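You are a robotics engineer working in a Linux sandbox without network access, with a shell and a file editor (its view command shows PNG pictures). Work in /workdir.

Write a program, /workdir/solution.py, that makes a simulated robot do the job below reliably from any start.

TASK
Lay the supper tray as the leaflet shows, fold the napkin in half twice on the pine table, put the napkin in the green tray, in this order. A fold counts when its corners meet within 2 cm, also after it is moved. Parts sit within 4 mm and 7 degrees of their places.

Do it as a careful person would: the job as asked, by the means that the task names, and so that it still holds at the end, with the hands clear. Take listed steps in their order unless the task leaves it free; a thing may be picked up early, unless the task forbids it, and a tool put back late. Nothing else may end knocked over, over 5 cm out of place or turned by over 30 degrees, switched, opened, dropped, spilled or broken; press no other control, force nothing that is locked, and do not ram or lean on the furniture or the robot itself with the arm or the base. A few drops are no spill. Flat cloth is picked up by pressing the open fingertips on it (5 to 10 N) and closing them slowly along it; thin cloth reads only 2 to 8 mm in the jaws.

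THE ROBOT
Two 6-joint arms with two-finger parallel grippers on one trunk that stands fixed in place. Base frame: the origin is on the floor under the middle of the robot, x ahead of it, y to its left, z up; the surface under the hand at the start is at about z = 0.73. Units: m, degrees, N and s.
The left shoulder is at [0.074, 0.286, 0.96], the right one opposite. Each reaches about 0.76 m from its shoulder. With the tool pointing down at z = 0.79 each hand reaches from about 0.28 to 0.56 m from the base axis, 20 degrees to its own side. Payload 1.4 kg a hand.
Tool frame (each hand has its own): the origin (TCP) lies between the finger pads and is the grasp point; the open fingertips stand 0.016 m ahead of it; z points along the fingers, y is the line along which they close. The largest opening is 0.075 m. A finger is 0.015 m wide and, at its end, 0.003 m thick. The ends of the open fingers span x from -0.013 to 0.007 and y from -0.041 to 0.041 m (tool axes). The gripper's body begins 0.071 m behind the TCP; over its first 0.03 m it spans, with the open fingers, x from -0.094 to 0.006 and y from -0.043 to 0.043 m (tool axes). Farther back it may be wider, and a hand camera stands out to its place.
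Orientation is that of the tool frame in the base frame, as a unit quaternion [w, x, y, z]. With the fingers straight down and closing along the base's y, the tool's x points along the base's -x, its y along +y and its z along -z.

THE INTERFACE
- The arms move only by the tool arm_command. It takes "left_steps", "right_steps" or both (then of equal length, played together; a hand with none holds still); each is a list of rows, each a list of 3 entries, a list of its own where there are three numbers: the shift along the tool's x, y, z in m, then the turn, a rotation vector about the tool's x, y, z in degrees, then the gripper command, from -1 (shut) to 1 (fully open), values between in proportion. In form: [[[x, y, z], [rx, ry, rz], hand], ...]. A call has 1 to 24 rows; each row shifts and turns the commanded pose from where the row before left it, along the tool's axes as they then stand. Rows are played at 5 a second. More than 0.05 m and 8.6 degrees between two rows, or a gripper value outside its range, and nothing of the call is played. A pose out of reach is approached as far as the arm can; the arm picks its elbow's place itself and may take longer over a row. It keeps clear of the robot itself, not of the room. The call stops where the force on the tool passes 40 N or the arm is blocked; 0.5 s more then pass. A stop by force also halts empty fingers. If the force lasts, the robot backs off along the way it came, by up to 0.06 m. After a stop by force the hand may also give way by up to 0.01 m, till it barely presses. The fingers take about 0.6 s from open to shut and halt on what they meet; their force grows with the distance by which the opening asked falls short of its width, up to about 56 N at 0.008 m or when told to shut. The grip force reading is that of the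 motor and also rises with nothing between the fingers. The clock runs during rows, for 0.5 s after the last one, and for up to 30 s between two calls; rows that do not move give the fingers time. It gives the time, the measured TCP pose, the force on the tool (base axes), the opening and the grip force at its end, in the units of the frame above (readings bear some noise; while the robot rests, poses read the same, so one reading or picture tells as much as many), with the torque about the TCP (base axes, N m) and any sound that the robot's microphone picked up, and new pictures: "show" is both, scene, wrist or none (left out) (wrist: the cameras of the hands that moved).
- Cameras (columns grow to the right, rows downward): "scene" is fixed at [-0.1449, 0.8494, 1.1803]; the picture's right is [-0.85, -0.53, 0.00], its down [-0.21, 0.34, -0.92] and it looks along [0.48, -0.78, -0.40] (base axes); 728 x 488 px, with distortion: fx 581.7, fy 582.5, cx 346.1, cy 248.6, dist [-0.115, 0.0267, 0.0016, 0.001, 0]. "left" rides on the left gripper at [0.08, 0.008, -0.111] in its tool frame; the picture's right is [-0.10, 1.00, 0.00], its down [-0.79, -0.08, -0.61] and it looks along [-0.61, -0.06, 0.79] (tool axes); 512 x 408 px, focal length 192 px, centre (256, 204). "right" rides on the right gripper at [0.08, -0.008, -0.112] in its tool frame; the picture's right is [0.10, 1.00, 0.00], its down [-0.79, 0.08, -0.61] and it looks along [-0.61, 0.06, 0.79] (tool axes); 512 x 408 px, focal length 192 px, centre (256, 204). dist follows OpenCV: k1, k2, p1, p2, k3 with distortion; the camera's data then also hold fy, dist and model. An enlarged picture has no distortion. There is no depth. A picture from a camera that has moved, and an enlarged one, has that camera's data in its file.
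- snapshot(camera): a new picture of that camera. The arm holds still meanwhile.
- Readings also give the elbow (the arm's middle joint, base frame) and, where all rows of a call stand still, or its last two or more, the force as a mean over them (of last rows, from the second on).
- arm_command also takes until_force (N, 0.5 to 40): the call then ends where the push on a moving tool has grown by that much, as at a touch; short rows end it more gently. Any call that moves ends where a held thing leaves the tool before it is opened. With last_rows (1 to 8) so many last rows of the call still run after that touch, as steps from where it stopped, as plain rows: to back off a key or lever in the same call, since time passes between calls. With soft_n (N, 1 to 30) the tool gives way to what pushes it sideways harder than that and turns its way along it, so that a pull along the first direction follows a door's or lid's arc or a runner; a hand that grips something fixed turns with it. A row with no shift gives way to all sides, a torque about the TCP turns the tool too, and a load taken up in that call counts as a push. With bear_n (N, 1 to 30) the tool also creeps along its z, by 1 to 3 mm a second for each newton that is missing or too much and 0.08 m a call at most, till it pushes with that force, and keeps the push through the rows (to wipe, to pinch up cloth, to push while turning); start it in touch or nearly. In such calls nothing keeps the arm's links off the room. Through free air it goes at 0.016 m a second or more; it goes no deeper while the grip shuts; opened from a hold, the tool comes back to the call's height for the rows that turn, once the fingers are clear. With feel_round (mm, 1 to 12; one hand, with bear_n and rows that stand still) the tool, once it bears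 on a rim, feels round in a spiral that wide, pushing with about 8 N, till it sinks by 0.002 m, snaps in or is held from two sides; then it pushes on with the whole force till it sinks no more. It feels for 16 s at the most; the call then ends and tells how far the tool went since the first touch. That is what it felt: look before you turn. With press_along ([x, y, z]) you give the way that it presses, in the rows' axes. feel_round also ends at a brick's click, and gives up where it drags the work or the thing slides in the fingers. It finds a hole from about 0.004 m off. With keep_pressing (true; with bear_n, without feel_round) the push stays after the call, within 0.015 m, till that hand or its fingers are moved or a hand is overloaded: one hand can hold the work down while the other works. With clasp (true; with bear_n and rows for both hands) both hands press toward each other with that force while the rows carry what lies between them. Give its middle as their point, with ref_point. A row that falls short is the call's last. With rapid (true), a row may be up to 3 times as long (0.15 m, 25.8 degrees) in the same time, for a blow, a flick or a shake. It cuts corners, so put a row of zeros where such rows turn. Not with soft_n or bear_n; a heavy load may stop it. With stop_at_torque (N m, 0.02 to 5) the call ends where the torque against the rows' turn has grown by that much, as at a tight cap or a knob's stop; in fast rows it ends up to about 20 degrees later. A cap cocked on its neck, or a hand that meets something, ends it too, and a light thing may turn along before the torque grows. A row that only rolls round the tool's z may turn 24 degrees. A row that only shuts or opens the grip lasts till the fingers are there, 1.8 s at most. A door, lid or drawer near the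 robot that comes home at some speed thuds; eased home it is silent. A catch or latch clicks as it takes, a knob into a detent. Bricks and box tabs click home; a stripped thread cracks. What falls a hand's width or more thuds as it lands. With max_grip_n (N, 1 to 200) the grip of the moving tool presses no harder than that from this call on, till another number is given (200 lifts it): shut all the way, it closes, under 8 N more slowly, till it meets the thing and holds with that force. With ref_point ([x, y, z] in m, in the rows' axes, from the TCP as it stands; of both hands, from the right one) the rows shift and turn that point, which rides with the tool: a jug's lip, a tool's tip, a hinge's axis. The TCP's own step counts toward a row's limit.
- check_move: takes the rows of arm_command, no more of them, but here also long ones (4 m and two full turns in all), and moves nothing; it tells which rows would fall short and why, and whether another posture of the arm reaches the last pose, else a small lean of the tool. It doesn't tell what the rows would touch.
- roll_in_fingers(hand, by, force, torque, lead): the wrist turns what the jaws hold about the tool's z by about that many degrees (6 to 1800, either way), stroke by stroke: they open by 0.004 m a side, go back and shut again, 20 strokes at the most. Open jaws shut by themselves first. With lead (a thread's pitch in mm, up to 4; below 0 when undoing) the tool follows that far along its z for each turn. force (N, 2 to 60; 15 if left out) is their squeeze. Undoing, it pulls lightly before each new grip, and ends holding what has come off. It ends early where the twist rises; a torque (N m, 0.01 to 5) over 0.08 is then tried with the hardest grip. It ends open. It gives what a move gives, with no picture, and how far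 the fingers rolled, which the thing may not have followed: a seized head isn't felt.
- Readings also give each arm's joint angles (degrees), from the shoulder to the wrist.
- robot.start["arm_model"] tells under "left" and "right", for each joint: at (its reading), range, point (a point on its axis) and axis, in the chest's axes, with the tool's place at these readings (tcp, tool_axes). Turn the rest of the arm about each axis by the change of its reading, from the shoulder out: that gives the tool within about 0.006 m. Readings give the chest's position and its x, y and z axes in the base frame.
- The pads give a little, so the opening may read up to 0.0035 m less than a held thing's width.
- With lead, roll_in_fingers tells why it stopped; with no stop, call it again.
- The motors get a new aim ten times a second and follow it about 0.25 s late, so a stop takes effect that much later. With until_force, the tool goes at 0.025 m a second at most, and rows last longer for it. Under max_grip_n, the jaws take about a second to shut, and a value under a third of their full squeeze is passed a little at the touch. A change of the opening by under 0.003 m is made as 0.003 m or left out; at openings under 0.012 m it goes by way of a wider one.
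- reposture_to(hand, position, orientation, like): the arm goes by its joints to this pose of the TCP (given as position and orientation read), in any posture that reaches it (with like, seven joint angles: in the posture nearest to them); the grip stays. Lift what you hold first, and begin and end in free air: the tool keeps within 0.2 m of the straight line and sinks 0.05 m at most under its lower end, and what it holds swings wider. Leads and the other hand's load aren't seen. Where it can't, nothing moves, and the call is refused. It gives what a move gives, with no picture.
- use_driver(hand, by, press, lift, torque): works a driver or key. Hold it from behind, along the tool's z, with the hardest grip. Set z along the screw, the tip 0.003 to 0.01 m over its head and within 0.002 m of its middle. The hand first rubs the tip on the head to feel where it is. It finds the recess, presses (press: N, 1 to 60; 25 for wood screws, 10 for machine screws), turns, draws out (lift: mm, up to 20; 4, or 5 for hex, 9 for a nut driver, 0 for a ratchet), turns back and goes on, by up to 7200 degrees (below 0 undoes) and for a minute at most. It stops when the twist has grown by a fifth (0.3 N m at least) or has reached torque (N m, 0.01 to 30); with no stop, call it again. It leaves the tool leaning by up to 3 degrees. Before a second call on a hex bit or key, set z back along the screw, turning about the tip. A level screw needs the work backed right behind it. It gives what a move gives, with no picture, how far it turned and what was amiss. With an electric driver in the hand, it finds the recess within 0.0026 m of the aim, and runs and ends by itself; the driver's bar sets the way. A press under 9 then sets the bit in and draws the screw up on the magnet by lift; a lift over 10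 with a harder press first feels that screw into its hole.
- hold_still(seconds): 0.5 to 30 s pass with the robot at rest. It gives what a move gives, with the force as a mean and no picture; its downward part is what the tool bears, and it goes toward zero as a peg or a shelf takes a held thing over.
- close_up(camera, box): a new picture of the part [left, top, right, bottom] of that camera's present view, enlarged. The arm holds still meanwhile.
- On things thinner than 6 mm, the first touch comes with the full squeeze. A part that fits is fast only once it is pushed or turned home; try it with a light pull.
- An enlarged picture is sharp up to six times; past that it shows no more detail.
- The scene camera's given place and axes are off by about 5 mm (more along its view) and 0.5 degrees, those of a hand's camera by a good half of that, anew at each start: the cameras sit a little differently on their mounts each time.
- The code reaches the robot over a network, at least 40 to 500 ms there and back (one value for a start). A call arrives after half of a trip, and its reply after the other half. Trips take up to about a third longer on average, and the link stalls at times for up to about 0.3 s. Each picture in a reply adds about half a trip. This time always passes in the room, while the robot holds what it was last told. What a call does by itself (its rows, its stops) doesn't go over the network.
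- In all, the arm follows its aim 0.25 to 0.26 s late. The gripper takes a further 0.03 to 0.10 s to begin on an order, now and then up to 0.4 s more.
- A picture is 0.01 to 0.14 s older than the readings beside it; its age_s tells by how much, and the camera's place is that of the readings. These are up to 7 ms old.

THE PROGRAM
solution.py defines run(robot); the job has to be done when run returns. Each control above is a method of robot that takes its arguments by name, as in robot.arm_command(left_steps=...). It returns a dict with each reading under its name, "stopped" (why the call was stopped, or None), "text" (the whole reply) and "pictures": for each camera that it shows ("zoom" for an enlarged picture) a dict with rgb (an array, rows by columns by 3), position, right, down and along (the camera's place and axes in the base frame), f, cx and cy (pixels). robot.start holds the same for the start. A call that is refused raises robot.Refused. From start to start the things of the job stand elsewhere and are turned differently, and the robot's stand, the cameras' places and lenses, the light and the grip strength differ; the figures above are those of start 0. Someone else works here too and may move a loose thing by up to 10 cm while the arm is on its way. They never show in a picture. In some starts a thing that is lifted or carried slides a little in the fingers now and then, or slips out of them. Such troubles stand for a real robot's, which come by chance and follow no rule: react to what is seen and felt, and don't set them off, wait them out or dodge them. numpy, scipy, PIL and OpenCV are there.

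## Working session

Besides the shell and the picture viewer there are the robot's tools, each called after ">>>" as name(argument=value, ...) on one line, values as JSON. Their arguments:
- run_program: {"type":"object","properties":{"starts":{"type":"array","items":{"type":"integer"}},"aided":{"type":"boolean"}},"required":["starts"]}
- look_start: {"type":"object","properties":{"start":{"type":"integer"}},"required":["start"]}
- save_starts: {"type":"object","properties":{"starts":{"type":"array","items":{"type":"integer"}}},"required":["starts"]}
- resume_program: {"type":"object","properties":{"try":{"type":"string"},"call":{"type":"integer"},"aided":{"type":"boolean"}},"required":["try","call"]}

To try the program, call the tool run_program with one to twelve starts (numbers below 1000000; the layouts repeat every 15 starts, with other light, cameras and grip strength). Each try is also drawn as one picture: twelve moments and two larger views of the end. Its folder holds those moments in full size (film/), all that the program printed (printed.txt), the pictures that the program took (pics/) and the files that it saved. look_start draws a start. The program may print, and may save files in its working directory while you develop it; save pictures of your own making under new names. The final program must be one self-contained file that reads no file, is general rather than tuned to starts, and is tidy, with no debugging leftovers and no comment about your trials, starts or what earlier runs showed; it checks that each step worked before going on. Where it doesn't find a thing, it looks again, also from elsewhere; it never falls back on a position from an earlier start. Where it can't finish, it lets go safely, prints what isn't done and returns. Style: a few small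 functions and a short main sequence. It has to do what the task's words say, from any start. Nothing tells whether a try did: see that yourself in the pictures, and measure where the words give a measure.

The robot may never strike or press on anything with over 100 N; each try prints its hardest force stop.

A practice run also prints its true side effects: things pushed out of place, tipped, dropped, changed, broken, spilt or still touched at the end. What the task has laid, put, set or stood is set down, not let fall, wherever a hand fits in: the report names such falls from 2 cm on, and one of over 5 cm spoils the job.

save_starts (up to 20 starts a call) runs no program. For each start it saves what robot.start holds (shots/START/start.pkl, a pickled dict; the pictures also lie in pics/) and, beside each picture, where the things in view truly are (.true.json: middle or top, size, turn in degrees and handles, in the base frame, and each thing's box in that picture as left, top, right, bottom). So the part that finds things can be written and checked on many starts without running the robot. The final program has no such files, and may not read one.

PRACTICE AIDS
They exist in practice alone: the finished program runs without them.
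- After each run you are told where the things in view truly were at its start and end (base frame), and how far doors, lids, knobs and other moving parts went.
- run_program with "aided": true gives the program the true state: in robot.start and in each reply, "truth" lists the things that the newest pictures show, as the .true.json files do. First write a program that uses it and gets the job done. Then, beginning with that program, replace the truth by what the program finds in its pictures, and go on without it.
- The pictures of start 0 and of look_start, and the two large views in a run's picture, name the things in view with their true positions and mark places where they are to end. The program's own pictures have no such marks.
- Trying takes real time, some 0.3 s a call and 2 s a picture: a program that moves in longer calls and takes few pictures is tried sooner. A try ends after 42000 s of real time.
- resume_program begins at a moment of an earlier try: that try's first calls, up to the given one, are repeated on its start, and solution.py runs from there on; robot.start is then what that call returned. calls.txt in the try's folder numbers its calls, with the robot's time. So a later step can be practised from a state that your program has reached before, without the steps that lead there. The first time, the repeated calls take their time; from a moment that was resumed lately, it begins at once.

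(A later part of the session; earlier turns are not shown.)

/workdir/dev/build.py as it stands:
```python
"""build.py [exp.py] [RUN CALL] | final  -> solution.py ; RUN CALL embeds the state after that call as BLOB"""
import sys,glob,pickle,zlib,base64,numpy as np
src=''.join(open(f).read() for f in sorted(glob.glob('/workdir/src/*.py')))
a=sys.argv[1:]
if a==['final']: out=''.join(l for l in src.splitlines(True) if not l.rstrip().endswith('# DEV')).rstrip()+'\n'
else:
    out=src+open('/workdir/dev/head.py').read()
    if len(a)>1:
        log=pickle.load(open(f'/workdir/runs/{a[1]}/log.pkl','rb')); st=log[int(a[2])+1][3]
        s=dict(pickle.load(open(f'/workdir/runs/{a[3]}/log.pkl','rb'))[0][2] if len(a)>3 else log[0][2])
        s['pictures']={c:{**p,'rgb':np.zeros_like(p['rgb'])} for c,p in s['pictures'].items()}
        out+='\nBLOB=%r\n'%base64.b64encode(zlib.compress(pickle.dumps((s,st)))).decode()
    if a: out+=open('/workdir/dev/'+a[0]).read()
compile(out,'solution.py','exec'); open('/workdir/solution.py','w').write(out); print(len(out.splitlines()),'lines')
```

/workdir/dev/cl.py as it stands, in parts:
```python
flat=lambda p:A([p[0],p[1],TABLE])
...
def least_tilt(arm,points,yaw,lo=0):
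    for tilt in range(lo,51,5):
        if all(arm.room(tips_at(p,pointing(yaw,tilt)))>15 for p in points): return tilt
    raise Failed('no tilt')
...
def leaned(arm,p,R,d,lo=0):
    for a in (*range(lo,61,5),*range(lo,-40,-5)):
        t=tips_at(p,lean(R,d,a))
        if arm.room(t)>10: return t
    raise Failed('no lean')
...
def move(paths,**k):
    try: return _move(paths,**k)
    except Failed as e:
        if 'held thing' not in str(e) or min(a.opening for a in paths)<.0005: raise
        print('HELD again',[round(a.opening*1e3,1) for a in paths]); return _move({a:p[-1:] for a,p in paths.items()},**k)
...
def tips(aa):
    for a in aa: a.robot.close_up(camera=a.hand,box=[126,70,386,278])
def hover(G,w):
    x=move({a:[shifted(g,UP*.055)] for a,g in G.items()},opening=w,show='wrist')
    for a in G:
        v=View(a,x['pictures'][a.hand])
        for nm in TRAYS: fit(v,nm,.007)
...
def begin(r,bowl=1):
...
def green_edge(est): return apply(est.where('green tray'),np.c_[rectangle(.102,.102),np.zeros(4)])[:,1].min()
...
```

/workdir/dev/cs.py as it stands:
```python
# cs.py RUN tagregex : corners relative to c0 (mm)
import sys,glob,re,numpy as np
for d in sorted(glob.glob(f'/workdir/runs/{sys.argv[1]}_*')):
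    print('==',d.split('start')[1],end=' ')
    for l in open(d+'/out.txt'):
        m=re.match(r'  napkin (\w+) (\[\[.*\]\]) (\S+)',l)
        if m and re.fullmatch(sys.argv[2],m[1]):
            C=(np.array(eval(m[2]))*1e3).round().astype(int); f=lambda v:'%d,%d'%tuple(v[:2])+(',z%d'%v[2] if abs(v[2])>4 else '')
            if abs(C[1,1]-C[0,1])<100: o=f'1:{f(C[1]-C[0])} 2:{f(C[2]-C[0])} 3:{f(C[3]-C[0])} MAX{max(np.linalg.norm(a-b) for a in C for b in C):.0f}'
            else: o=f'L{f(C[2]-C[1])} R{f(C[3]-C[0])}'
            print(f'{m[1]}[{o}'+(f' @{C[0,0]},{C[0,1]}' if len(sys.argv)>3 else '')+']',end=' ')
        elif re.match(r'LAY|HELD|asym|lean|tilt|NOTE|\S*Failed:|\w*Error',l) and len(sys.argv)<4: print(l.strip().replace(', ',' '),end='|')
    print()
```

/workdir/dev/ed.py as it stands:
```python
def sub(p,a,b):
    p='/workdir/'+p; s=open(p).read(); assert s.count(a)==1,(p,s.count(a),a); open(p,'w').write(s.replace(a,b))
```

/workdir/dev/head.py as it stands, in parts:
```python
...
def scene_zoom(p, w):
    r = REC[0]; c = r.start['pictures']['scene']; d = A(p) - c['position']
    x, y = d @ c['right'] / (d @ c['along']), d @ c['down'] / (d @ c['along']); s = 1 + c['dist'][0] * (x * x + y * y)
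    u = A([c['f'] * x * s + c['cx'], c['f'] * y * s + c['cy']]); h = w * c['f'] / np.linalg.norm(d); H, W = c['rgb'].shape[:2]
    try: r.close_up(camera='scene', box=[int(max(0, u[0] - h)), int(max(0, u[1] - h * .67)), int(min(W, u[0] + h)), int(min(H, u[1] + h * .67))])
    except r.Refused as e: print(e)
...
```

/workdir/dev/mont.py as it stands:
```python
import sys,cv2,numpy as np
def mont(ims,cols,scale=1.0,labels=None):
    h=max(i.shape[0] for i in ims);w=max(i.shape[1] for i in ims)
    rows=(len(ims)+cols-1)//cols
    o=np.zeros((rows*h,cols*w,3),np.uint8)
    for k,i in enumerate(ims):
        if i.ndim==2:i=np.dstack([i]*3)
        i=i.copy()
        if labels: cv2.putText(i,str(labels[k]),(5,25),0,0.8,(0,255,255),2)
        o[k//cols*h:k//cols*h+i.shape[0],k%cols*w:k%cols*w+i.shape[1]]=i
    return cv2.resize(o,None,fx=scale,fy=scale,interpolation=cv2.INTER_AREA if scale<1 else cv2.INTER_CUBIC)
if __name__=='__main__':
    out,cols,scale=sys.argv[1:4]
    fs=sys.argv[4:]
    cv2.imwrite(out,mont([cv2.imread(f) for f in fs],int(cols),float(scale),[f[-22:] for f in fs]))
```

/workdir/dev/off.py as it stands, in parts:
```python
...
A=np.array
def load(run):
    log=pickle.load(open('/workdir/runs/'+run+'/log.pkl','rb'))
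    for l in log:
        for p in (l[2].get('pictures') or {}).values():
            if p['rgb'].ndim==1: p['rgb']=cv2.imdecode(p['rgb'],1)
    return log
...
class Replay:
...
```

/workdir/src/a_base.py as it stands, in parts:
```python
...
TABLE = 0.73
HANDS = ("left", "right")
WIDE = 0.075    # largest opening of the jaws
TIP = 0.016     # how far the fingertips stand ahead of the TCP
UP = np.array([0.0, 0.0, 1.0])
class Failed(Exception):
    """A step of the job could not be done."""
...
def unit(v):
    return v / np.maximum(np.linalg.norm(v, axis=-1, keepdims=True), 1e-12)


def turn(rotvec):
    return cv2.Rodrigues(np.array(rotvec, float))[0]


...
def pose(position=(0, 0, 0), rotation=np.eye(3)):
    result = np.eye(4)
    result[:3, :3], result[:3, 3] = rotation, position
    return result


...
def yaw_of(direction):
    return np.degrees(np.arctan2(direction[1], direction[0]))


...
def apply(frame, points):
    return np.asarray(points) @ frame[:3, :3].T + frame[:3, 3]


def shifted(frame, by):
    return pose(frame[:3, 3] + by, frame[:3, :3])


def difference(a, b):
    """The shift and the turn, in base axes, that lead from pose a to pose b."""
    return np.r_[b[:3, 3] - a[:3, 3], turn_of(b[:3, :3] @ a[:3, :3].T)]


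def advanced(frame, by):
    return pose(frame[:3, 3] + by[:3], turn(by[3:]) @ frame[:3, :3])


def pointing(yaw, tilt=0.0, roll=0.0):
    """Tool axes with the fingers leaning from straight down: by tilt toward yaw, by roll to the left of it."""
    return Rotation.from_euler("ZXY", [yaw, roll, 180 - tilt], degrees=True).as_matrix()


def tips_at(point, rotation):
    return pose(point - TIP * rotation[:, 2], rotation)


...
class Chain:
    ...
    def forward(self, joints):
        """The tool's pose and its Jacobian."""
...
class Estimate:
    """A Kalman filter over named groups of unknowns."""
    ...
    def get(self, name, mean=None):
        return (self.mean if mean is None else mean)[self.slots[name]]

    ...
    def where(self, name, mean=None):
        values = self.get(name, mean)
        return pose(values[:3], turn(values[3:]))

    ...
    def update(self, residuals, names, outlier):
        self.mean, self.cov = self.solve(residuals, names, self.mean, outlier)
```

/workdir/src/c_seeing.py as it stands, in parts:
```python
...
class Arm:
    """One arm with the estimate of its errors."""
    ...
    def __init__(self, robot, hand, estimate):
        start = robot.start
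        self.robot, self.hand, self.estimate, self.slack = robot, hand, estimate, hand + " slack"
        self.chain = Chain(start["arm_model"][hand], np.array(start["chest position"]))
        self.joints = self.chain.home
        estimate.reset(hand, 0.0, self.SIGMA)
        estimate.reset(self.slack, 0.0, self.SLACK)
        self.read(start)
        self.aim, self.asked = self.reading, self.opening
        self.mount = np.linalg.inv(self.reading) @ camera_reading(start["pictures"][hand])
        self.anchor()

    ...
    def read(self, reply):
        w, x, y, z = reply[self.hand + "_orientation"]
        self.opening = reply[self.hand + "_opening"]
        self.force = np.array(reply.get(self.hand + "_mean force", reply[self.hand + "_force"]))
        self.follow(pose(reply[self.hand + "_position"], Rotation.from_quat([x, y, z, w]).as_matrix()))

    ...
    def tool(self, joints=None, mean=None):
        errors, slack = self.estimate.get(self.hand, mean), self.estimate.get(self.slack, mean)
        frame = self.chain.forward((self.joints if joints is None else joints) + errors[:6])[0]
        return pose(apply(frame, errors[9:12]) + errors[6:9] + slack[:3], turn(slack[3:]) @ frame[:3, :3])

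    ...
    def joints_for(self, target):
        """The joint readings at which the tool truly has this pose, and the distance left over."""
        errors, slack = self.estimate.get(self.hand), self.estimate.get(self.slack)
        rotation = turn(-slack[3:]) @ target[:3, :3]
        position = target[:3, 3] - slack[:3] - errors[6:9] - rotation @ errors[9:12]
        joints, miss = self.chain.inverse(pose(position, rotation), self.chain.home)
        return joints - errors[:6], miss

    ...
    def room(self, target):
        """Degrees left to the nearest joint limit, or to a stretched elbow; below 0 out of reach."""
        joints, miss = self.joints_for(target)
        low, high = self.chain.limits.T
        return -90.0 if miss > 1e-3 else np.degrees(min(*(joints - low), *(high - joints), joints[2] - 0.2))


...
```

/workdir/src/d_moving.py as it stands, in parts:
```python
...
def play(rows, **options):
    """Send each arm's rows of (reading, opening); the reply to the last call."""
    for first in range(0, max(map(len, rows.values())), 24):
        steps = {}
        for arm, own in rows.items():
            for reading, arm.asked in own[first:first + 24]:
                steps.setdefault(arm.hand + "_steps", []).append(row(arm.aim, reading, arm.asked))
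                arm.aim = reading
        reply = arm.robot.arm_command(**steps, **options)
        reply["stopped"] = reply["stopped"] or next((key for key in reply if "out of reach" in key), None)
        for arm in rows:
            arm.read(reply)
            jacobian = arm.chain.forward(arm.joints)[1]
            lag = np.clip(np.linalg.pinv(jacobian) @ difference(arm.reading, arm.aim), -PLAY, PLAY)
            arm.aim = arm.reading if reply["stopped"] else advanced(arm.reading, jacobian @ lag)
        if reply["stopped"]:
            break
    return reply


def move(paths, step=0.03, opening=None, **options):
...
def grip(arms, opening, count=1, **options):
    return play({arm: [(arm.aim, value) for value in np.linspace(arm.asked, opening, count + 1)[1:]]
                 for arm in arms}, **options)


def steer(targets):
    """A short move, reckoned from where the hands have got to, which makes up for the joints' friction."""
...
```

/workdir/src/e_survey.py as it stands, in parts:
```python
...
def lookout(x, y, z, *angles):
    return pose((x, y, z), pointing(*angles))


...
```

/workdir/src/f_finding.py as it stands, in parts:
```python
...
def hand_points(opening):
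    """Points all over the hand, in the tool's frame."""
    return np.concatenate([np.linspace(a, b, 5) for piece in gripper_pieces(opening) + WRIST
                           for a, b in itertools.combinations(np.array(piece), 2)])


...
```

View /workdir/dev/m1.jpg

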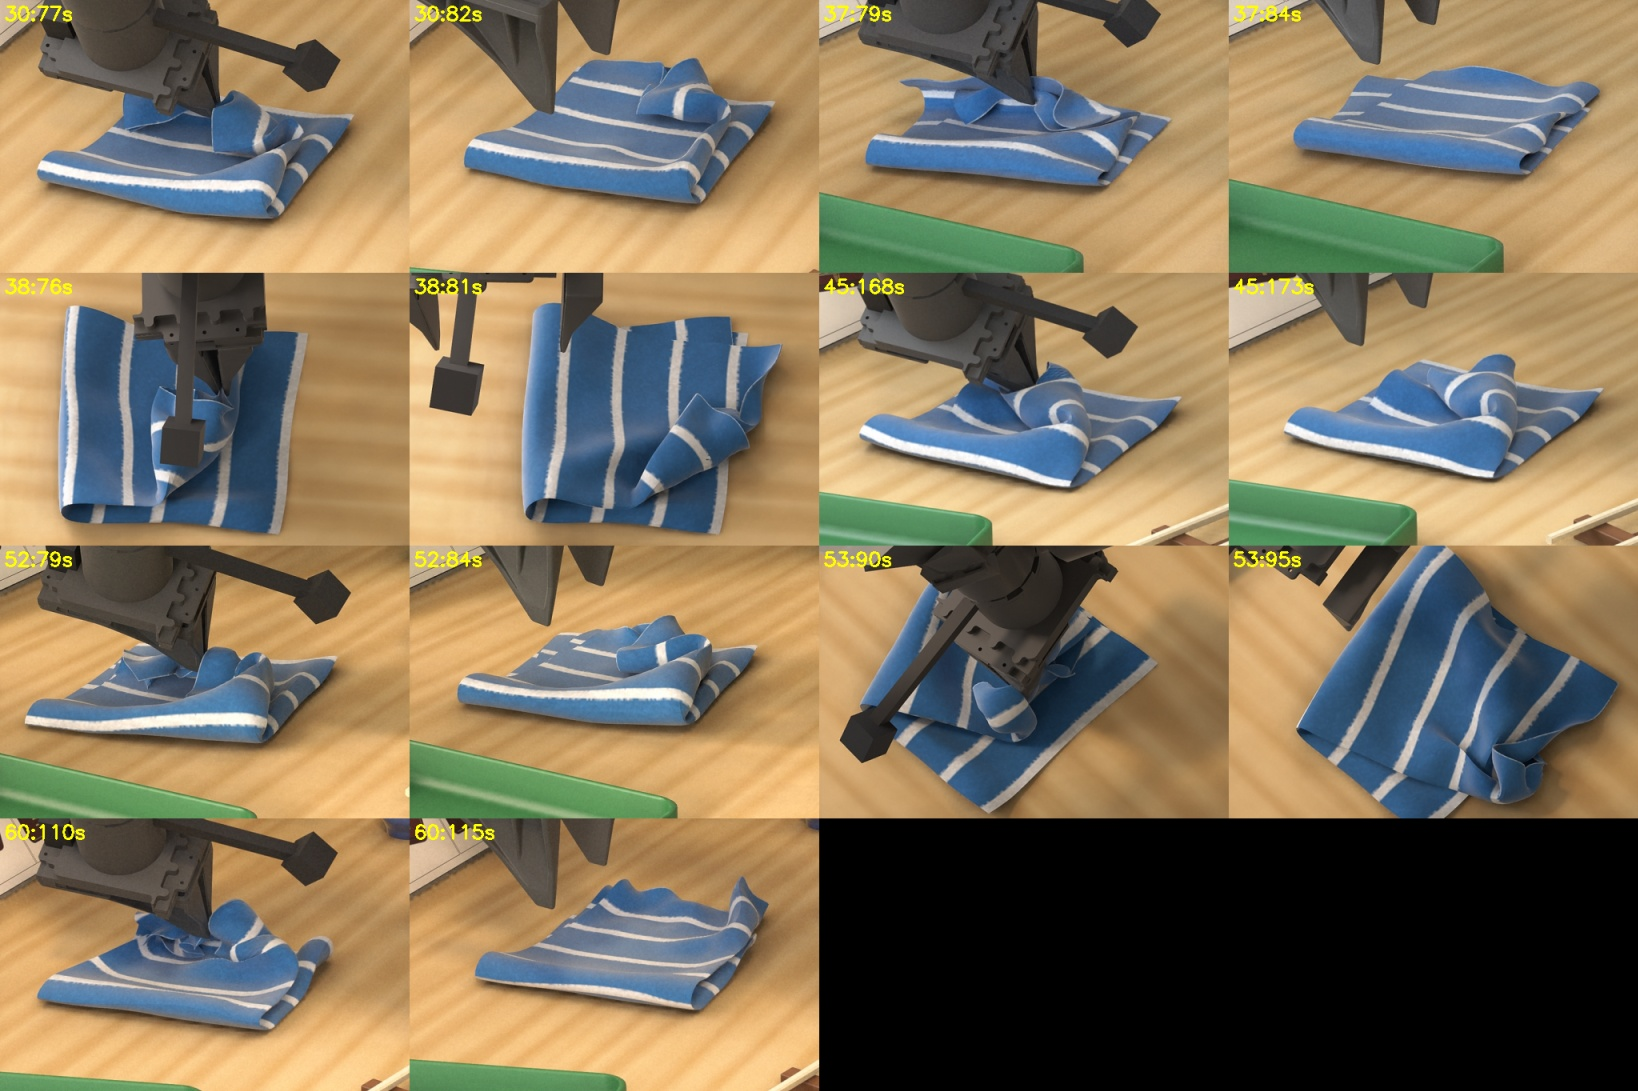

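```bash
cd /workdir; cat dev/e10b.py; cd dev; python3 cs.py 016 '.*' x;  grep -h -B1 napkin ../runs/016_start30/out.txt | cut -c1-60
```

```text
def main(r):
    est,arms,nap,k=begin(r); left,right=arms; sg={left:1,right:-1}
    w1,F1,IN,w2,zips={30:(.056,9,.015,.075,[.08]),37:(.056,9,.015,.06,[.08]),38:(.056,7,.015,.075,[.045,.08]),45:(.056,7,.015,.06,[.045,.08]),52:(.054,9,.02,.075,[.06]),53:(.054,7,.012,.066,[.08])}[k]
    print('LAY',w1,F1,IN,w2,zips)
    C=nap(); ml,mr=flat((C[1]+C[2])/2),flat((C[0]+C[3])/2); u=unit(ml-mr); d=np.cross(u,UP); c=(ml+mr)/2
    p={a:c+sg[a]*u*(.161-IN) for a in arms}
    tilt=max(least_tilt(a,[p[a]+UP*.06],yaw_of(-sg[a]*u),5) for a in arms); print('tilt',tilt)
    R={a:pointing(yaw_of(-sg[a]*u),tilt) for a in arms}; G={a:tips_at(p[a],R[a]) for a in arms}
    hover(G,w1); pinch(G,w1,F1,show='wrist'); C=nap('pinched')
    print('asym',[round(((C[i]+C[j])/2-apply(a.tool(),[0,0,TIP]))@d*2e3) for a,i,j in((left,1,2),(right,0,3))])
    at=lambda a,s,h,lo=0:leaned(a,p[a]+d*s+UP*h,R[a],d,lo)
    lift(arms); move({a:[at(a,0,.16),at(a,.12,.165,30)] for a in arms},step=.02); nap('hang')
    move({a:[at(a,.105,.14,30),at(a,.06,.115,30),at(a,-.03,.03,40),at(a,-.06,.012,40)] for a in arms},step=.015)
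    move({a:[at(a,-.063,.016,40)] for a in arms},opening=.02); move({a:[at(a,-.10,.06,40)] for a in arms},step=.015)
    move({left:[lookout(c[0]-.13,c[1]+.05,.90,0,10)],right:[lookout(.33,-.3,.93,0,0)]},opening=WIDE,show='wrist')
    C=nap('FOLD1')
    el,er=flat((C[1]+C[2])/2),flat((C[0]+C[3])/2); u=unit(el-er); d=np.cross(u,UP); e=(el+er)/2-d*.158
    tilt=least_tilt(left,[e+d*.08+UP*.06],yaw_of(d)); R=pointing(yaw_of(d),tilt); print('tilt',tilt)
    G={left:tips_at(e+d*.014,R)}; hover(G,w2); pinch(G,w2,9); tips([left]); scene_zoom(e+d*.08,.17); nap('pinched')
    for z in zips:
        lift([left],.03); lift([left],.02,opening=.045); steer({left:shifted(G[left],UP*.02)})
        G={left:tips_at(e+d*z,R)}; pinch(G,.045,4,n=6,hs=(.012,)); tips([left])
    p=e+d*zips[-1]
    at=lambda s,h,lo=0:leaned(left,p+u*s+UP*h,R,-u,lo)
    lift([left],.04); move({left:[at(0,.12)]},step=.015); scene_zoom(p+UP*.06,.17)
    move({left:[at(-.02,.165),at(-.08,.165,20)]},step=.015,show='wrist'); nap('hang')
    move({left:[at(-.07,.14,20),at(-.03,.115,20),at(.05,.04,25),at(.09,.014,25)]},step=.015); scene_zoom(p+u*.03,.14); nap('down')
    move({left:[at(.09,.018,25)]},opening=.03); move({left:[at(.11,.07,25)]},step=.015,show='wrist'); scene_zoom(p+u*.03,.14)
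    C=nap('FOLD2')
    e=p+u*.11
    scoop({left:(e,u,R)},.025,m=.018,thick=.012,TH=15)
    green=est.where('green tray'); g=green[:3,1]; R2=pointing(yaw_of(g)-90,tilt)
    to=lambda s,h,lo=40:leaned(left,green[:3,3]+g*s+UP*h,R2,-g,lo)
    move({left:[at(.085,.07,35),to(-.14,.09),to(-.09,.07),to(0,.06),to(.055,.04,30)]},step=.012); scene_zoom(green[:3,3]+UP*.02,.16); nap('mid')
    move({left:[to(.062,.02,25)]},step=.012); nap('down')
    grip([left],.016,2); move({left:[to(.085,.07,25)]},step=.015)
    move({left:[leaned(left,green[:3,3]+[-.03,0,.17],pointing(0),X)]},opening=WIDE,show='wrist'); scene_zoom(green[:3,3],.14); nap('TRAY')
== 30 pinched[L-283,24 R-253,23 @654,-164] hang[L-24,16 R1,16,z-13 @629,-158] FOLD1[L-29,15 R-18,21 @601,-165] 
== 37 pinched[L-285,4 R-283,6 @665,-133] hang[L-12,6,z-5 R-40,9,z-5 @672,-133] FOLD1[L-5,5 R-7,8 @606,-132] pinched[L-5,3 R-4,9 @587,-129] hang[1:-20,53,z-15 2:-31,34,z-36 3:-19,22,z-10 MAX59 @603,-69] down[1:-30,10 2:-52,-32 3:-43,7 MAX61 @617,-7] FOLD2[1:-30,9 2:-52,-33 3:-43,7 MAX62 @617,-6] mid[1:-31,-20 2:-48,-31,z24 3:-29,-7 MAX62 @574,232] down[1:-32,-21 2:-47,-39,z8 3:-30,-8 MAX62 @575,240] TRAY[1:-32,-23 2:-47,-41,z8 3:-29,-10 MAX63 @575,242] 
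== 38 pinched[L-254,19 R-286,21 @639,-145] hang[L-39,21 R-31,19,z-8 @649,-141] FOLD1[L-11,16 R-5,18 @579,-143] pinched[L-17,13 R0,17 @561,-141] hang[1:-3,32 2:-12,18,z-10 3:-15,7 MAX32 @556,-68] down[1:4,25 2:-9,2 3:-14,3 MAX28 @571,-12] FOLD2[1:3,24 2:-10,1 3:-14,2 MAX28 @572,-11] mid[1:3,-5 2:-18,-20 3:-19,1 MAX27 @415,229] down[1:3,-6 2:-19,-20 3:-19,1 MAX28 @416,233] TRAY[1:4,-5 2:-18,-19 3:-18,2 MAX26 @415,232] 
== 45 pinched[L-282,29 R-255,28 @658,-168] hang[L-12,17 R5,17,z-13 @643,-163] FOLD1[L1,18,z-5 R14,20 @611,-164] pinched[L-10,38 R21,6 @590,-154] hang[1:3,73,z18 2:-73,148,z-31 3:-43,-87,z-29 MAX237 @568,-79] down[1:6,48,z14 2:-77,129 3:-73,-97,z17 MAX227 @581,-45] FOLD2[1:6,51,z16 2:-77,133 3:-76,-94,z16 MAX228 @582,-49] 
== 52 pinched[L-279,15,z17 R-281,26 @660,-144] hang[L-14,23,z17 R-23,26 @648,-142] FOLD1[L-23,15,z7 R-5,21 @597,-140] pinched[L-27,16 R1,15 @580,-134] hang[1:-12,17,z5 2:-36,-2,z-6 3:-4,1 MAX37 @555,-37] down[1:-44,53 2:-55,-19 3:-18,1 MAX73 @595,-29] FOLD2[1:-44,54 2:-54,-19 3:-18,2 MAX74 @595,-30] mid[1:-17,0,z-10 2:-51,-14,z30 3:-23,-2,z9 MAX61 @579,204] down[1:-17,2 2:-51,-16,z35 3:-23,-7 MAX64 @577,209] TRAY[1:-17,2 2:-51,-16,z35 3:-23,-7,z5 MAX64 @577,209] 
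== 53 pinched[L-283,9 R-270,10 @632,-149] hang[L-30,-6,z-9 R-3,-4,z30 @626,-137] FOLD1[L-30,-6 R-34,-5 @579,-146] pinched[L-28,-11 R-28,-4 @558,-144] hang[1:-43,7,z-31 2:-42,-5,z-45 3:-40,-26,z-27 MAX62 @574,-52] down[1:-58,21 2:-65,-38 3:-57,-32 MAX75 @592,-13] FOLD2[1:-58,24 2:-64,-35 3:-56,-31 MAX73 @592,-16] mid[1:-45,-34,z-26 2:-66,-24,z16 3:-40,-35,z-8 MAX72 @444,243] down[1:-49,-37,z-34 2:-73,-33,z9 3:-47,-40,z-14 MAX81 @447,249] TRAY[1:-51,-39,z-35 2:-75,-35,z8 3:-49,-42,z-15 MAX83 @449,251] 
LAY 0.056 9 0.015 0.075 [0.08]
  napkin  [[0.693, -0.151, 0.731], [0.698, 0.172, 0.731], [0
--
HELD [1.8, 1.8]
  napkin pinched [[0.654, -0.164, 0.731], [0.687, 0.158, 0.7
--
#11 t=38.6   l13 [0.652 0.157 0.904] F[-4.6, 0.7, -0.7] o=1.
  napkin hang [[0.629, -0.158, 0.761], [0.665, 0.163, 0.751]
--
#15 t=49.4 {'show': 'wrist'}  l13 [0.408 0.069 0.898] F[-2.7
  napkin FOLD1 [[0.601, -0.165, 0.731], [0.627, 0.157, 0.731
```

```bash
cd /workdir
cat > dev/k3.py <<'EOF'
from off import *
from scipy.spatial import cKDTree
log=pickle.load(open('/workdir/runs/020_start30/log.pkl','rb')); est=Estimate(); L,R=[Arm(Replay(log),h,est) for h in HANDS]
X,Y=np.eye(3)[:2]
def lean(R,d,a): return turn(np.cross(d,UP)*np.radians(a))@R
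H=np.r_[hand_points(.01),A(list(itertools.product(np.linspace(-.144,-.02,6),(-.03,.03),(-.14,-.2))))]
gap=lambda a,b:cKDTree(apply(a,H)).query(apply(b,H))[0].min()
print(np.degrees(L.chain.limits).T)
print('ref',gap(pose((.5,.12,.8),pointing(-90,10)),pose((.5,-.12,.8),pointing(90,10))))
for xf,yc in((.38,0),(.48,0),(.48,-.1),(.38,-.1)):
    print('xf',xf,yc,'far level tilt',next((t for t in range(0,51,5) if R.room(tips_at(A([xf+.135,yc,.76]),pointing(0,t)))>12),None),'by left',next((t for t in range(0,51,5) if L.room(tips_at(A([xf+.135,yc,.76]),pointing(0,t)))>12),None),'near',[t for t in range(0,51,5) if L.room(tips_at(A([xf+.015,yc,.76]),pointing(0,t)))>12])
    for tl,ll,tr,lr in((40,0,15,45),(40,0,15,30),(40,15,15,30),(30,30,15,30),(30,45,20,15),(30,45,25,0),(20,55,25,0)):
        s=''
        for dy,h in((0,.01),(-.08,.17),(.12,.02)):
            a=tips_at(A([xf+.015,yc+dy,.73+h]),lean(pointing(0,tl),-Y,ll)); b=tips_at(A([xf+.135,yc+dy,.73+h]),lean(pointing(0,tr),Y,lr)); s+=' %4.0f/%4.0f'%(L.room(a),R.room(b))
        print('  ',tl,ll,tr,lr,'gap %.3f'%gap(a,b),s)
EOF
cd dev; python3 k3.py
```

```text
[[-148.  -88.    2.  -88.    2. -118.]
 [ 173.  118.  175.   88.  178.  118.]]
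ref 0.004996856879224576
xf 0.38 0 far level tilt 15 by left 15 near [0, 5, 10, 15, 20, 25, 30, 35, 40, 45, 50]
   40 0 15 45 gap 0.006    58/  55   45/  50   39/  50
   40 0 15 30 gap 0.001    58/  60   45/  44   39/  32
   40 15 15 30 gap 0.006    50/  60   65/  44   31/  32
   30 30 15 30 gap 0.020    48/  60   65/  44   34/  32
   30 45 20 15 gap 0.013    41/  60   58/  40   31/ -90
   30 45 25 0 gap 0.008    41/  52   58/  36   31/ -90
   20 55 25 0 gap 0.003    41/  52   58/  36   40/ -90
xf 0.48 0 far level tilt 40 by left 40 near [10, 15, 20, 25, 30, 35, 40, 45, 50]
   40 0 15 45 gap 0.006    63/   9   37/ -90   61/ -90
   40 0 15 30 gap 0.001    63/ -90   37/ -90   61/ -90
   40 15 15 30 gap 0.006    71/ -90   60/ -90   54/ -90
   30 30 15 30 gap 0.020    70/ -90   66/ -90   60/ -90
   30 45 20 15 gap 0.013    58/ -90   65/ -90   55/ -90
   30 45 25 0 gap 0.008    58/ -90   65/ -90   55/ -90
   20 55 25 0 gap 0.003    50/ -90   57/ -90   40/ -90
xf 0.48 -0.1 far level tilt 25 by left None near [30, 35, 40, 45, 50]
   40 0 15 45 gap 0.006    47/  29  -90/ -90   64/ -90
   40 0 15 30 gap 0.001    47/  16  -90/ -90   64/ -90
   40 15 15 30 gap 0.006    60/  16  -90/ -90   68/ -90
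   30 30 15 30 gap 0.020    61/  16   31/ -90   69/ -90
   30 45 20 15 gap 0.013    60/  25   58/ -90   59/ -90
   30 45 25 0 gap 0.008    60/  24   58/ -90   59/ -90
   20 55 25 0 gap 0.003    55/  24   57/ -90   49/ -90
xf 0.38 -0.1 far level tilt 5 by left 35 near [10, 15, 20, 25, 30, 35, 40, 45, 50]
   40 0 15 45 gap 0.006    55/  48  -90/  44   58/  56
   40 0 15 30 gap 0.001    55/  64  -90/  40   58/  59
   40 15 15 30 gap 0.006    64/  64   50/  40   47/  59
   30 30 15 30 gap 0.020    64/  64   59/  40   45/  59
   30 45 20 15 gap 0.013    50/  68   54/  42   38/  55
   30 45 25 0 gap 0.008    50/  67   54/  44   38/  44
   20 55 25 0 gap 0.003    46/  67   52/  44   44/  44
```

```bash
cd /workdir/dev; python3 - <<'EOF'
exec(open('k3.py').read().split("print(np.degrees")[0])
H=np.unique(H.round(3),axis=0)
for sep in(.12,.135):
  print('sep',sep,' rows: left(tilt,lean); cols: right(tilt,lean)')
  cols=[(20,0),(20,20),(20,35),(20,50),(35,0),(35,20),(35,35),(35,50),(45,35),(45,50)]
  print(' '*9,*['%2d,%2d'%c for c in cols])
  for l in[(20,20),(20,35),(20,50),(35,0),(35,20),(35,35),(35,50),(45,0),(45,20),(45,35),(45,50)]:
    print('%9s'%(l,),*['%5.0f'%(1e3*gap(tips_at(A([0,0,0.]),lean(pointing(0,l[0]),-Y,l[1])),tips_at(A([sep,0,0]),lean(pointing(0,c[0]),Y,c[1])))) for c in cols])
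print('right reach: max y for x,h')
for x in(.52,.57,.62):
  for h in(.015,.17):
    print(x,h,*['%5.2f'%max([-9]+[y for y in np.arange(-.3,.3,.02) if R.room(tips_at(A([x,y,.73+h]),lean(pointing(0,c[0]),Y,c[1])))>8]) for c in cols])
EOF
```

```text
sep 0.12  rows: left(tilt,lean); cols: right(tilt,lean)
          20, 0 20,20 20,35 20,50 35, 0 35,20 35,35 35,50 45,35 45,50
 (20, 20)     4     5    11    26     3     4     3    14     5     3
 (20, 35)     3    11    26    44     6     3    14    21     3    10
 (20, 50)     9    26    44    63     6    14    21    29    10    17
  (35, 0)     4     4     4    11     2     2     2     4     2     3
 (35, 20)     4     7    11    27     2     1     3     9     4     5
 (35, 35)     4    11    27    46     2     3     9    18     5     7
 (35, 50)    11    27    46    61     4     9    18    25     7     8
  (45, 0)     3     1     4     5     4     2     2     3     3     4
 (45, 20)     1     5    13    31     2     4     8     8     3     6
 (45, 35)     4    13    31    46     2     8     8    18     6     6
 (45, 50)     5    31    46    61     3     8    18    24     6     3
sep 0.135  rows: left(tilt,lean); cols: right(tilt,lean)
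          20, 0 20,20 20,35 20,50 35, 0 35,20 35,35 35,50 45,35 45,50
 (20, 20)     3     5     9    29     2     3     4     9     4     5
 (20, 35)     3     9    29    49     2     4     9    18     5     6
 (20, 50)     7    29    49    65     3     9    18    28     6     7
  (35, 0)     2     2     4     7     3     2     2     7     3     3
 (35, 20)     2     4    15    36     2     4     9    13     4     4
 (35, 35)     4    15    36    52     2     9    13    19     4     2
 (35, 50)     7    36    52    66     7    13    19    27     2     3
  (45, 0)     2     1     6    17     3     3     3     5     1     2
 (45, 20)     1     6    21    40     3     2     4    11     2     4
 (45, 35)     6    21    40    56     3     4    11    21     4     1
 (45, 50)    17    40    56    66     5    11    21    27     1     3
right reach: max y for x,h
0.52 0.015  0.02  0.12  0.18  0.22  0.10  0.18  0.24  0.28  0.26  0.28
0.52 0.17 -0.04  0.06  0.14  0.22  0.06  0.14  0.20  0.26  0.24  0.28
0.57 0.015 -0.04  0.04  0.10  0.16  0.06  0.12  0.18  0.22  0.20  0.24
0.57 0.17 -0.14 -0.02  0.06  0.14  0.00  0.08  0.16  0.22  0.20  0.24
0.62 0.015 -0.16 -0.08  0.00  0.06 -0.02  0.06  0.12  0.16  0.16  0.18
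0.62 0.17 -9.00 -9.00 -0.12  0.02 -0.08  0.02  0.08  0.14  0.14  0.18
```

```bash
cd /workdir
python3 - <<'EOF'
import sys; sys.path.insert(0,'dev')
from ed import sub
sub('src/d_moving.py','''            arm.aim = arm.reading if reply["stopped"] else advanced(arm.reading, jacobian @ lag)
''','''            if reply["stopped"]:
                arm.aim, arm.load = arm.reading, 0.0
            elif not arm.load:
                arm.aim = advanced(arm.reading, jacobian @ lag)
''')
sub('src/c_seeing.py','self.aim, self.asked = self.reading, self.opening','self.aim, self.asked, self.load = self.reading, self.opening, 0.0')
EOF
cat > src/h_touch.py <<'EOF'
# ---------------------------------------------------------------- touching the cloth

STIFFNESS = np.array([80, 80, 80, 11, 10, 10])    # of the joints, in N m for each radian
CLOTH = 0.0013


def tip(arm):
    return apply(arm.tool(), (0, 0, TIP))


def bearing(arm, target, force):
    """The command under which the fingertips, held up at this pose, press straight down with that force."""
    joints = arm.joints_for(target)[0]
    jacobian = arm.chain.forward(joints + arm.estimate.get(arm.hand)[:6])[1]
    torques = jacobian.T @ np.r_[-force * UP, np.cross(TIP * target[:3, 2], -force * UP)]
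    return arm.chain.forward(joints + torques / STIFFNESS)[0]


def stroke(plans, **options):
    """Lead each arm through its rows of (pose, opening, downward force)."""
    if min(arm.room(target) for arm, plan in plans.items() for target, _, _ in plan) < 0:
        raise Failed("a pose is out of reach")
    for arm, plan in plans.items():
        arm.load = max(arm.load, *(force for _, _, force in plan))
    reply = play({arm: [(bearing(arm, target, force), opening) for target, opening, force in plan]
                  for arm, plan in plans.items()}, **options)
    if reply["stopped"]:
        raise Failed(f"a stroke was stopped: {reply['stopped']}")
    for arm, plan in plans.items():
        arm.load = plan[-1][2]
    return reply


def feel_height(arm, height):
    """Take in that the fingertips rest this high above the table."""
    def residuals(mean):
        return (apply(arm.tool(mean=mean), (0, 0, TIP))[2:] - TABLE - height) / 0.0006
    arm.estimate.update(residuals, [arm.hand, arm.slack], 12)


EOF
cat > dev/cl2.py <<'EOF'
def drift(G,tag): print(tag,*['%s%s'%((d[:3]*1e3).round(1),np.degrees(d[3:]).round(1)) for d in(difference(g,a.tool()) for a,g in G.items())])
def gather(G,w,F,amount=.03,th=CLOTH,up=.008,n=6):
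    """G: tips on the table"""
    G={a:shifted(g,UP*th) for a,g in G.items()}
    move({a:[shifted(g,UP*.022)] for a,g in G.items()},opening=w,step=.02,max_grip_n=200)
    stroke({a:[(shifted(g,UP*h),w,f) for h,f in((.012,0),(.005,0),(0,0),(0,F/3),(0,F*2/3),(0,F))] for a,g in G.items()}); drift(G,'touch')
    for a in G: feel_height(a,th)
    stroke({a:[(g,o,F) for o in np.linspace(w,w-amount,n+1)[1:]] for a,g in G.items()}); drift(G,'touch1'); print('open',[round(a.opening*1e3,1) for a in G])
    return stroke({a:[(shifted(g,UP*h),w-amount,f) for h,f in((0,F/2),(0,0),(up/2,0),(up,0))] for a,g in G.items()})
def shut(G,h=.006,**k):
    if max(abs(tip(a)[2]-TABLE-h) for a in G)>.0015: steer({a:shifted(a.tool(),UP*(TABLE+h-tip(a)[2])) for a in G})
    grip(list(G),0,4,**k); print('HELD',[round(a.opening*1e3,1) for a in G],[round((tip(a)[2]-TABLE)*1e3,1) for a in G])
    if min(a.opening for a in G)<.0004: raise Failed('empty')
def fold1(arms,nap,w1=.056,F1=8,amount=.03,IN=.015):
    left,right=arms; sg={left:1,right:-1}; est=left.estimate
    C=nap(); ml,mr=flat((C[1]+C[2])/2),flat((C[0]+C[3])/2); u=unit(ml-mr); d=np.cross(u,UP); c=(ml+mr)/2
    p={a:c+sg[a]*u*(.161-IN) for a in arms}
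    tilt=max(least_tilt(a,[p[a]+UP*.06],yaw_of(-sg[a]*u),5) for a in arms)
    R={a:pointing(yaw_of(-sg[a]*u),tilt) for a in arms}; G={a:tips_at(p[a],R[a]) for a in arms}
    hover(G,w1); gather(G,w1,F1,amount); nap('gather'); shut(G,show='wrist'); C=nap('pinched')
    move({a:[shifted(a.tool(),UP*.04),leaned(a,p[a]+UP*.175,R[a],d)] for a in arms},step=.02)
    xf=est.where('tray')[0,3]+.10; yc=green_edge(est)-.035-.161
    R={a:pointing(-sg[a]*90,tilt) for a in arms}
    at=lambda a,s,h,lo=0:leaned(a,A([xf+s,yc+sg[a]*(.162-IN),TABLE+h]),R[a],X,lo)
    far=min(.25,.70-xf); print('xf',xf,yc,far)
    move({a:[at(a,far,.165,40)] for a in arms},step=.02); nap('hang1')
    move({a:[at(a,far-.01,.15,40),at(a,.10,.10,40),at(a,.03,.03,40),at(a,0,.012,40)] for a in arms},step=.02)
    move({a:[at(a,-.003,.016,40)] for a in arms},opening=.02); move({a:[at(a,-.04,.06,40)] for a in arms},step=.015,show='wrist')
    return nap('FOLD1')
EOF
cat > dev/e14b.py <<'EOF'
def main(r):
    est,arms,nap,k=begin(r); left,right=arms
    w1,F1,w2,F2,zips={30:(.056,6,.06,8,[.02,.08,.135]),37:(.056,9,.06,8,[.135]),38:(.052,6,.06,5,[.02,.08,.135]),45:(.06,6,.066,12,[.02,.06,.10,.135]),
      52:(.056,4,.06,4,[.02,.06,.10,.135]),53:(.056,6,.06,14,[.135]),60:(.052,9,.056,8,[.04,.135]),67:(.056,6,.06,8,[.02,.06,.10,.135]),68:(.06,9,.066,8,[.03,.085,.135])}[k]
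    print('LAY',w1,F1,w2,F2,zips)
    C=fold1(arms,nap,w1,F1)
    el,er=flat((C[1]+C[2])/2),flat((C[0]+C[3])/2); u=unit(el-er); d=np.cross(u,UP); e=(el+er)/2-d*.159
    move({left:[lookout(e[0]-.05,e[1]+.05,.88,0,10)],right:[lookout(.30,-.33,.93,30,0)]},opening=WIDE,show='wrist')
    for z in zips:
        tilt=least_tilt(left,[e+d*z+UP*.03],yaw_of(d),0); G={left:tips_at(e+d*z,pointing(yaw_of(d),tilt))}
        if z==zips[0]: hover({left:shifted(G[left],-UP*.02)},w2)
        gather(G,w2,F2,.03,2*CLOTH); tips([left]); nap('zip')
    print('tilt',tilt); shut(G,.007); scene_zoom(e+d*.08,.14); nap('far')
    ori=lambda a,t,l:lean(pointing(yaw_of(d),t),u*(-1 if a is left else 1),l)
    pf=flat(tip(left)); pn=pf-d*(zips[-1]-.015); pn+=u*((e-pn)@u)
    move({left:[tips_at(pf+UP*.016,ori(left,20,50))]},step=.01)
    move({right:[lookout(pn[0]-.08,pn[1]-.1,.86,10,30),tips_at(pn-d*.03+UP*.03,ori(right,45,18))]},opening=.04)
    steer({right:tips_at(pn+UP*.012,ori(right,45,18))}); tips([right]); steer({right:tips_at(pn+UP*.009,ori(right,45,18))}); grip([right],.02,2); steer({right:tips_at(pn+UP*.006,ori(right,45,18))}); grip([right],0,3); print('HELD',round(right.opening*1e3,1)); scene_zoom(e+d*.08,.17); nap('near')
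    def both(s,h):
        for t,ln in((20,18),(25,28),(30,38),(35,48),(40,55)):
            a=tips_at(pf+u*s+UP*h,ori(left,t,50))
            if left.room(a)>8: break
        return a,tips_at(pn+u*(s-.015)+UP*h,ori(right,45,ln))
    def go(*W,**k):
        P=[both(*w) for w in W]; move({left:[p[0] for p in P],right:[p[1] for p in P]},step=.015,**k)
    se=green_edge(est)-.09-pf[1]
    go((0,.06),(0,.17),(se-.21,.168)); scene_zoom(e+d*.08+u*(se-.21)+UP*.08,.2); nap('hang')
    go((se-.2,.15),(se-.1,.10),(se-.03,.035),(se,.018)); scene_zoom(e+d*.08+u*(se-.08),.17); nap('down')
    grip([right],.02,2); move({right:[shifted(right.tool(),UP*.03-d*.02),shifted(right.tool(),UP*.1-d*.06-u*.1)]},step=.015)
    grip([left],.02,2); move({left:[shifted(left.tool(),UP*.02+u*.025),shifted(left.tool(),UP*.08+u*.03)]},step=.015,show='wrist'); scene_zoom(e+d*.08+u*(se-.08),.14); nap('FOLD2')
EOF
sed -i '/^def tip(a)/d' dev/cl.py; cat dev/cl.py dev/cl2.py dev/e14b.py > dev/e14.py; python3 dev/build.py e14.py
```

```text
1239 lines
```

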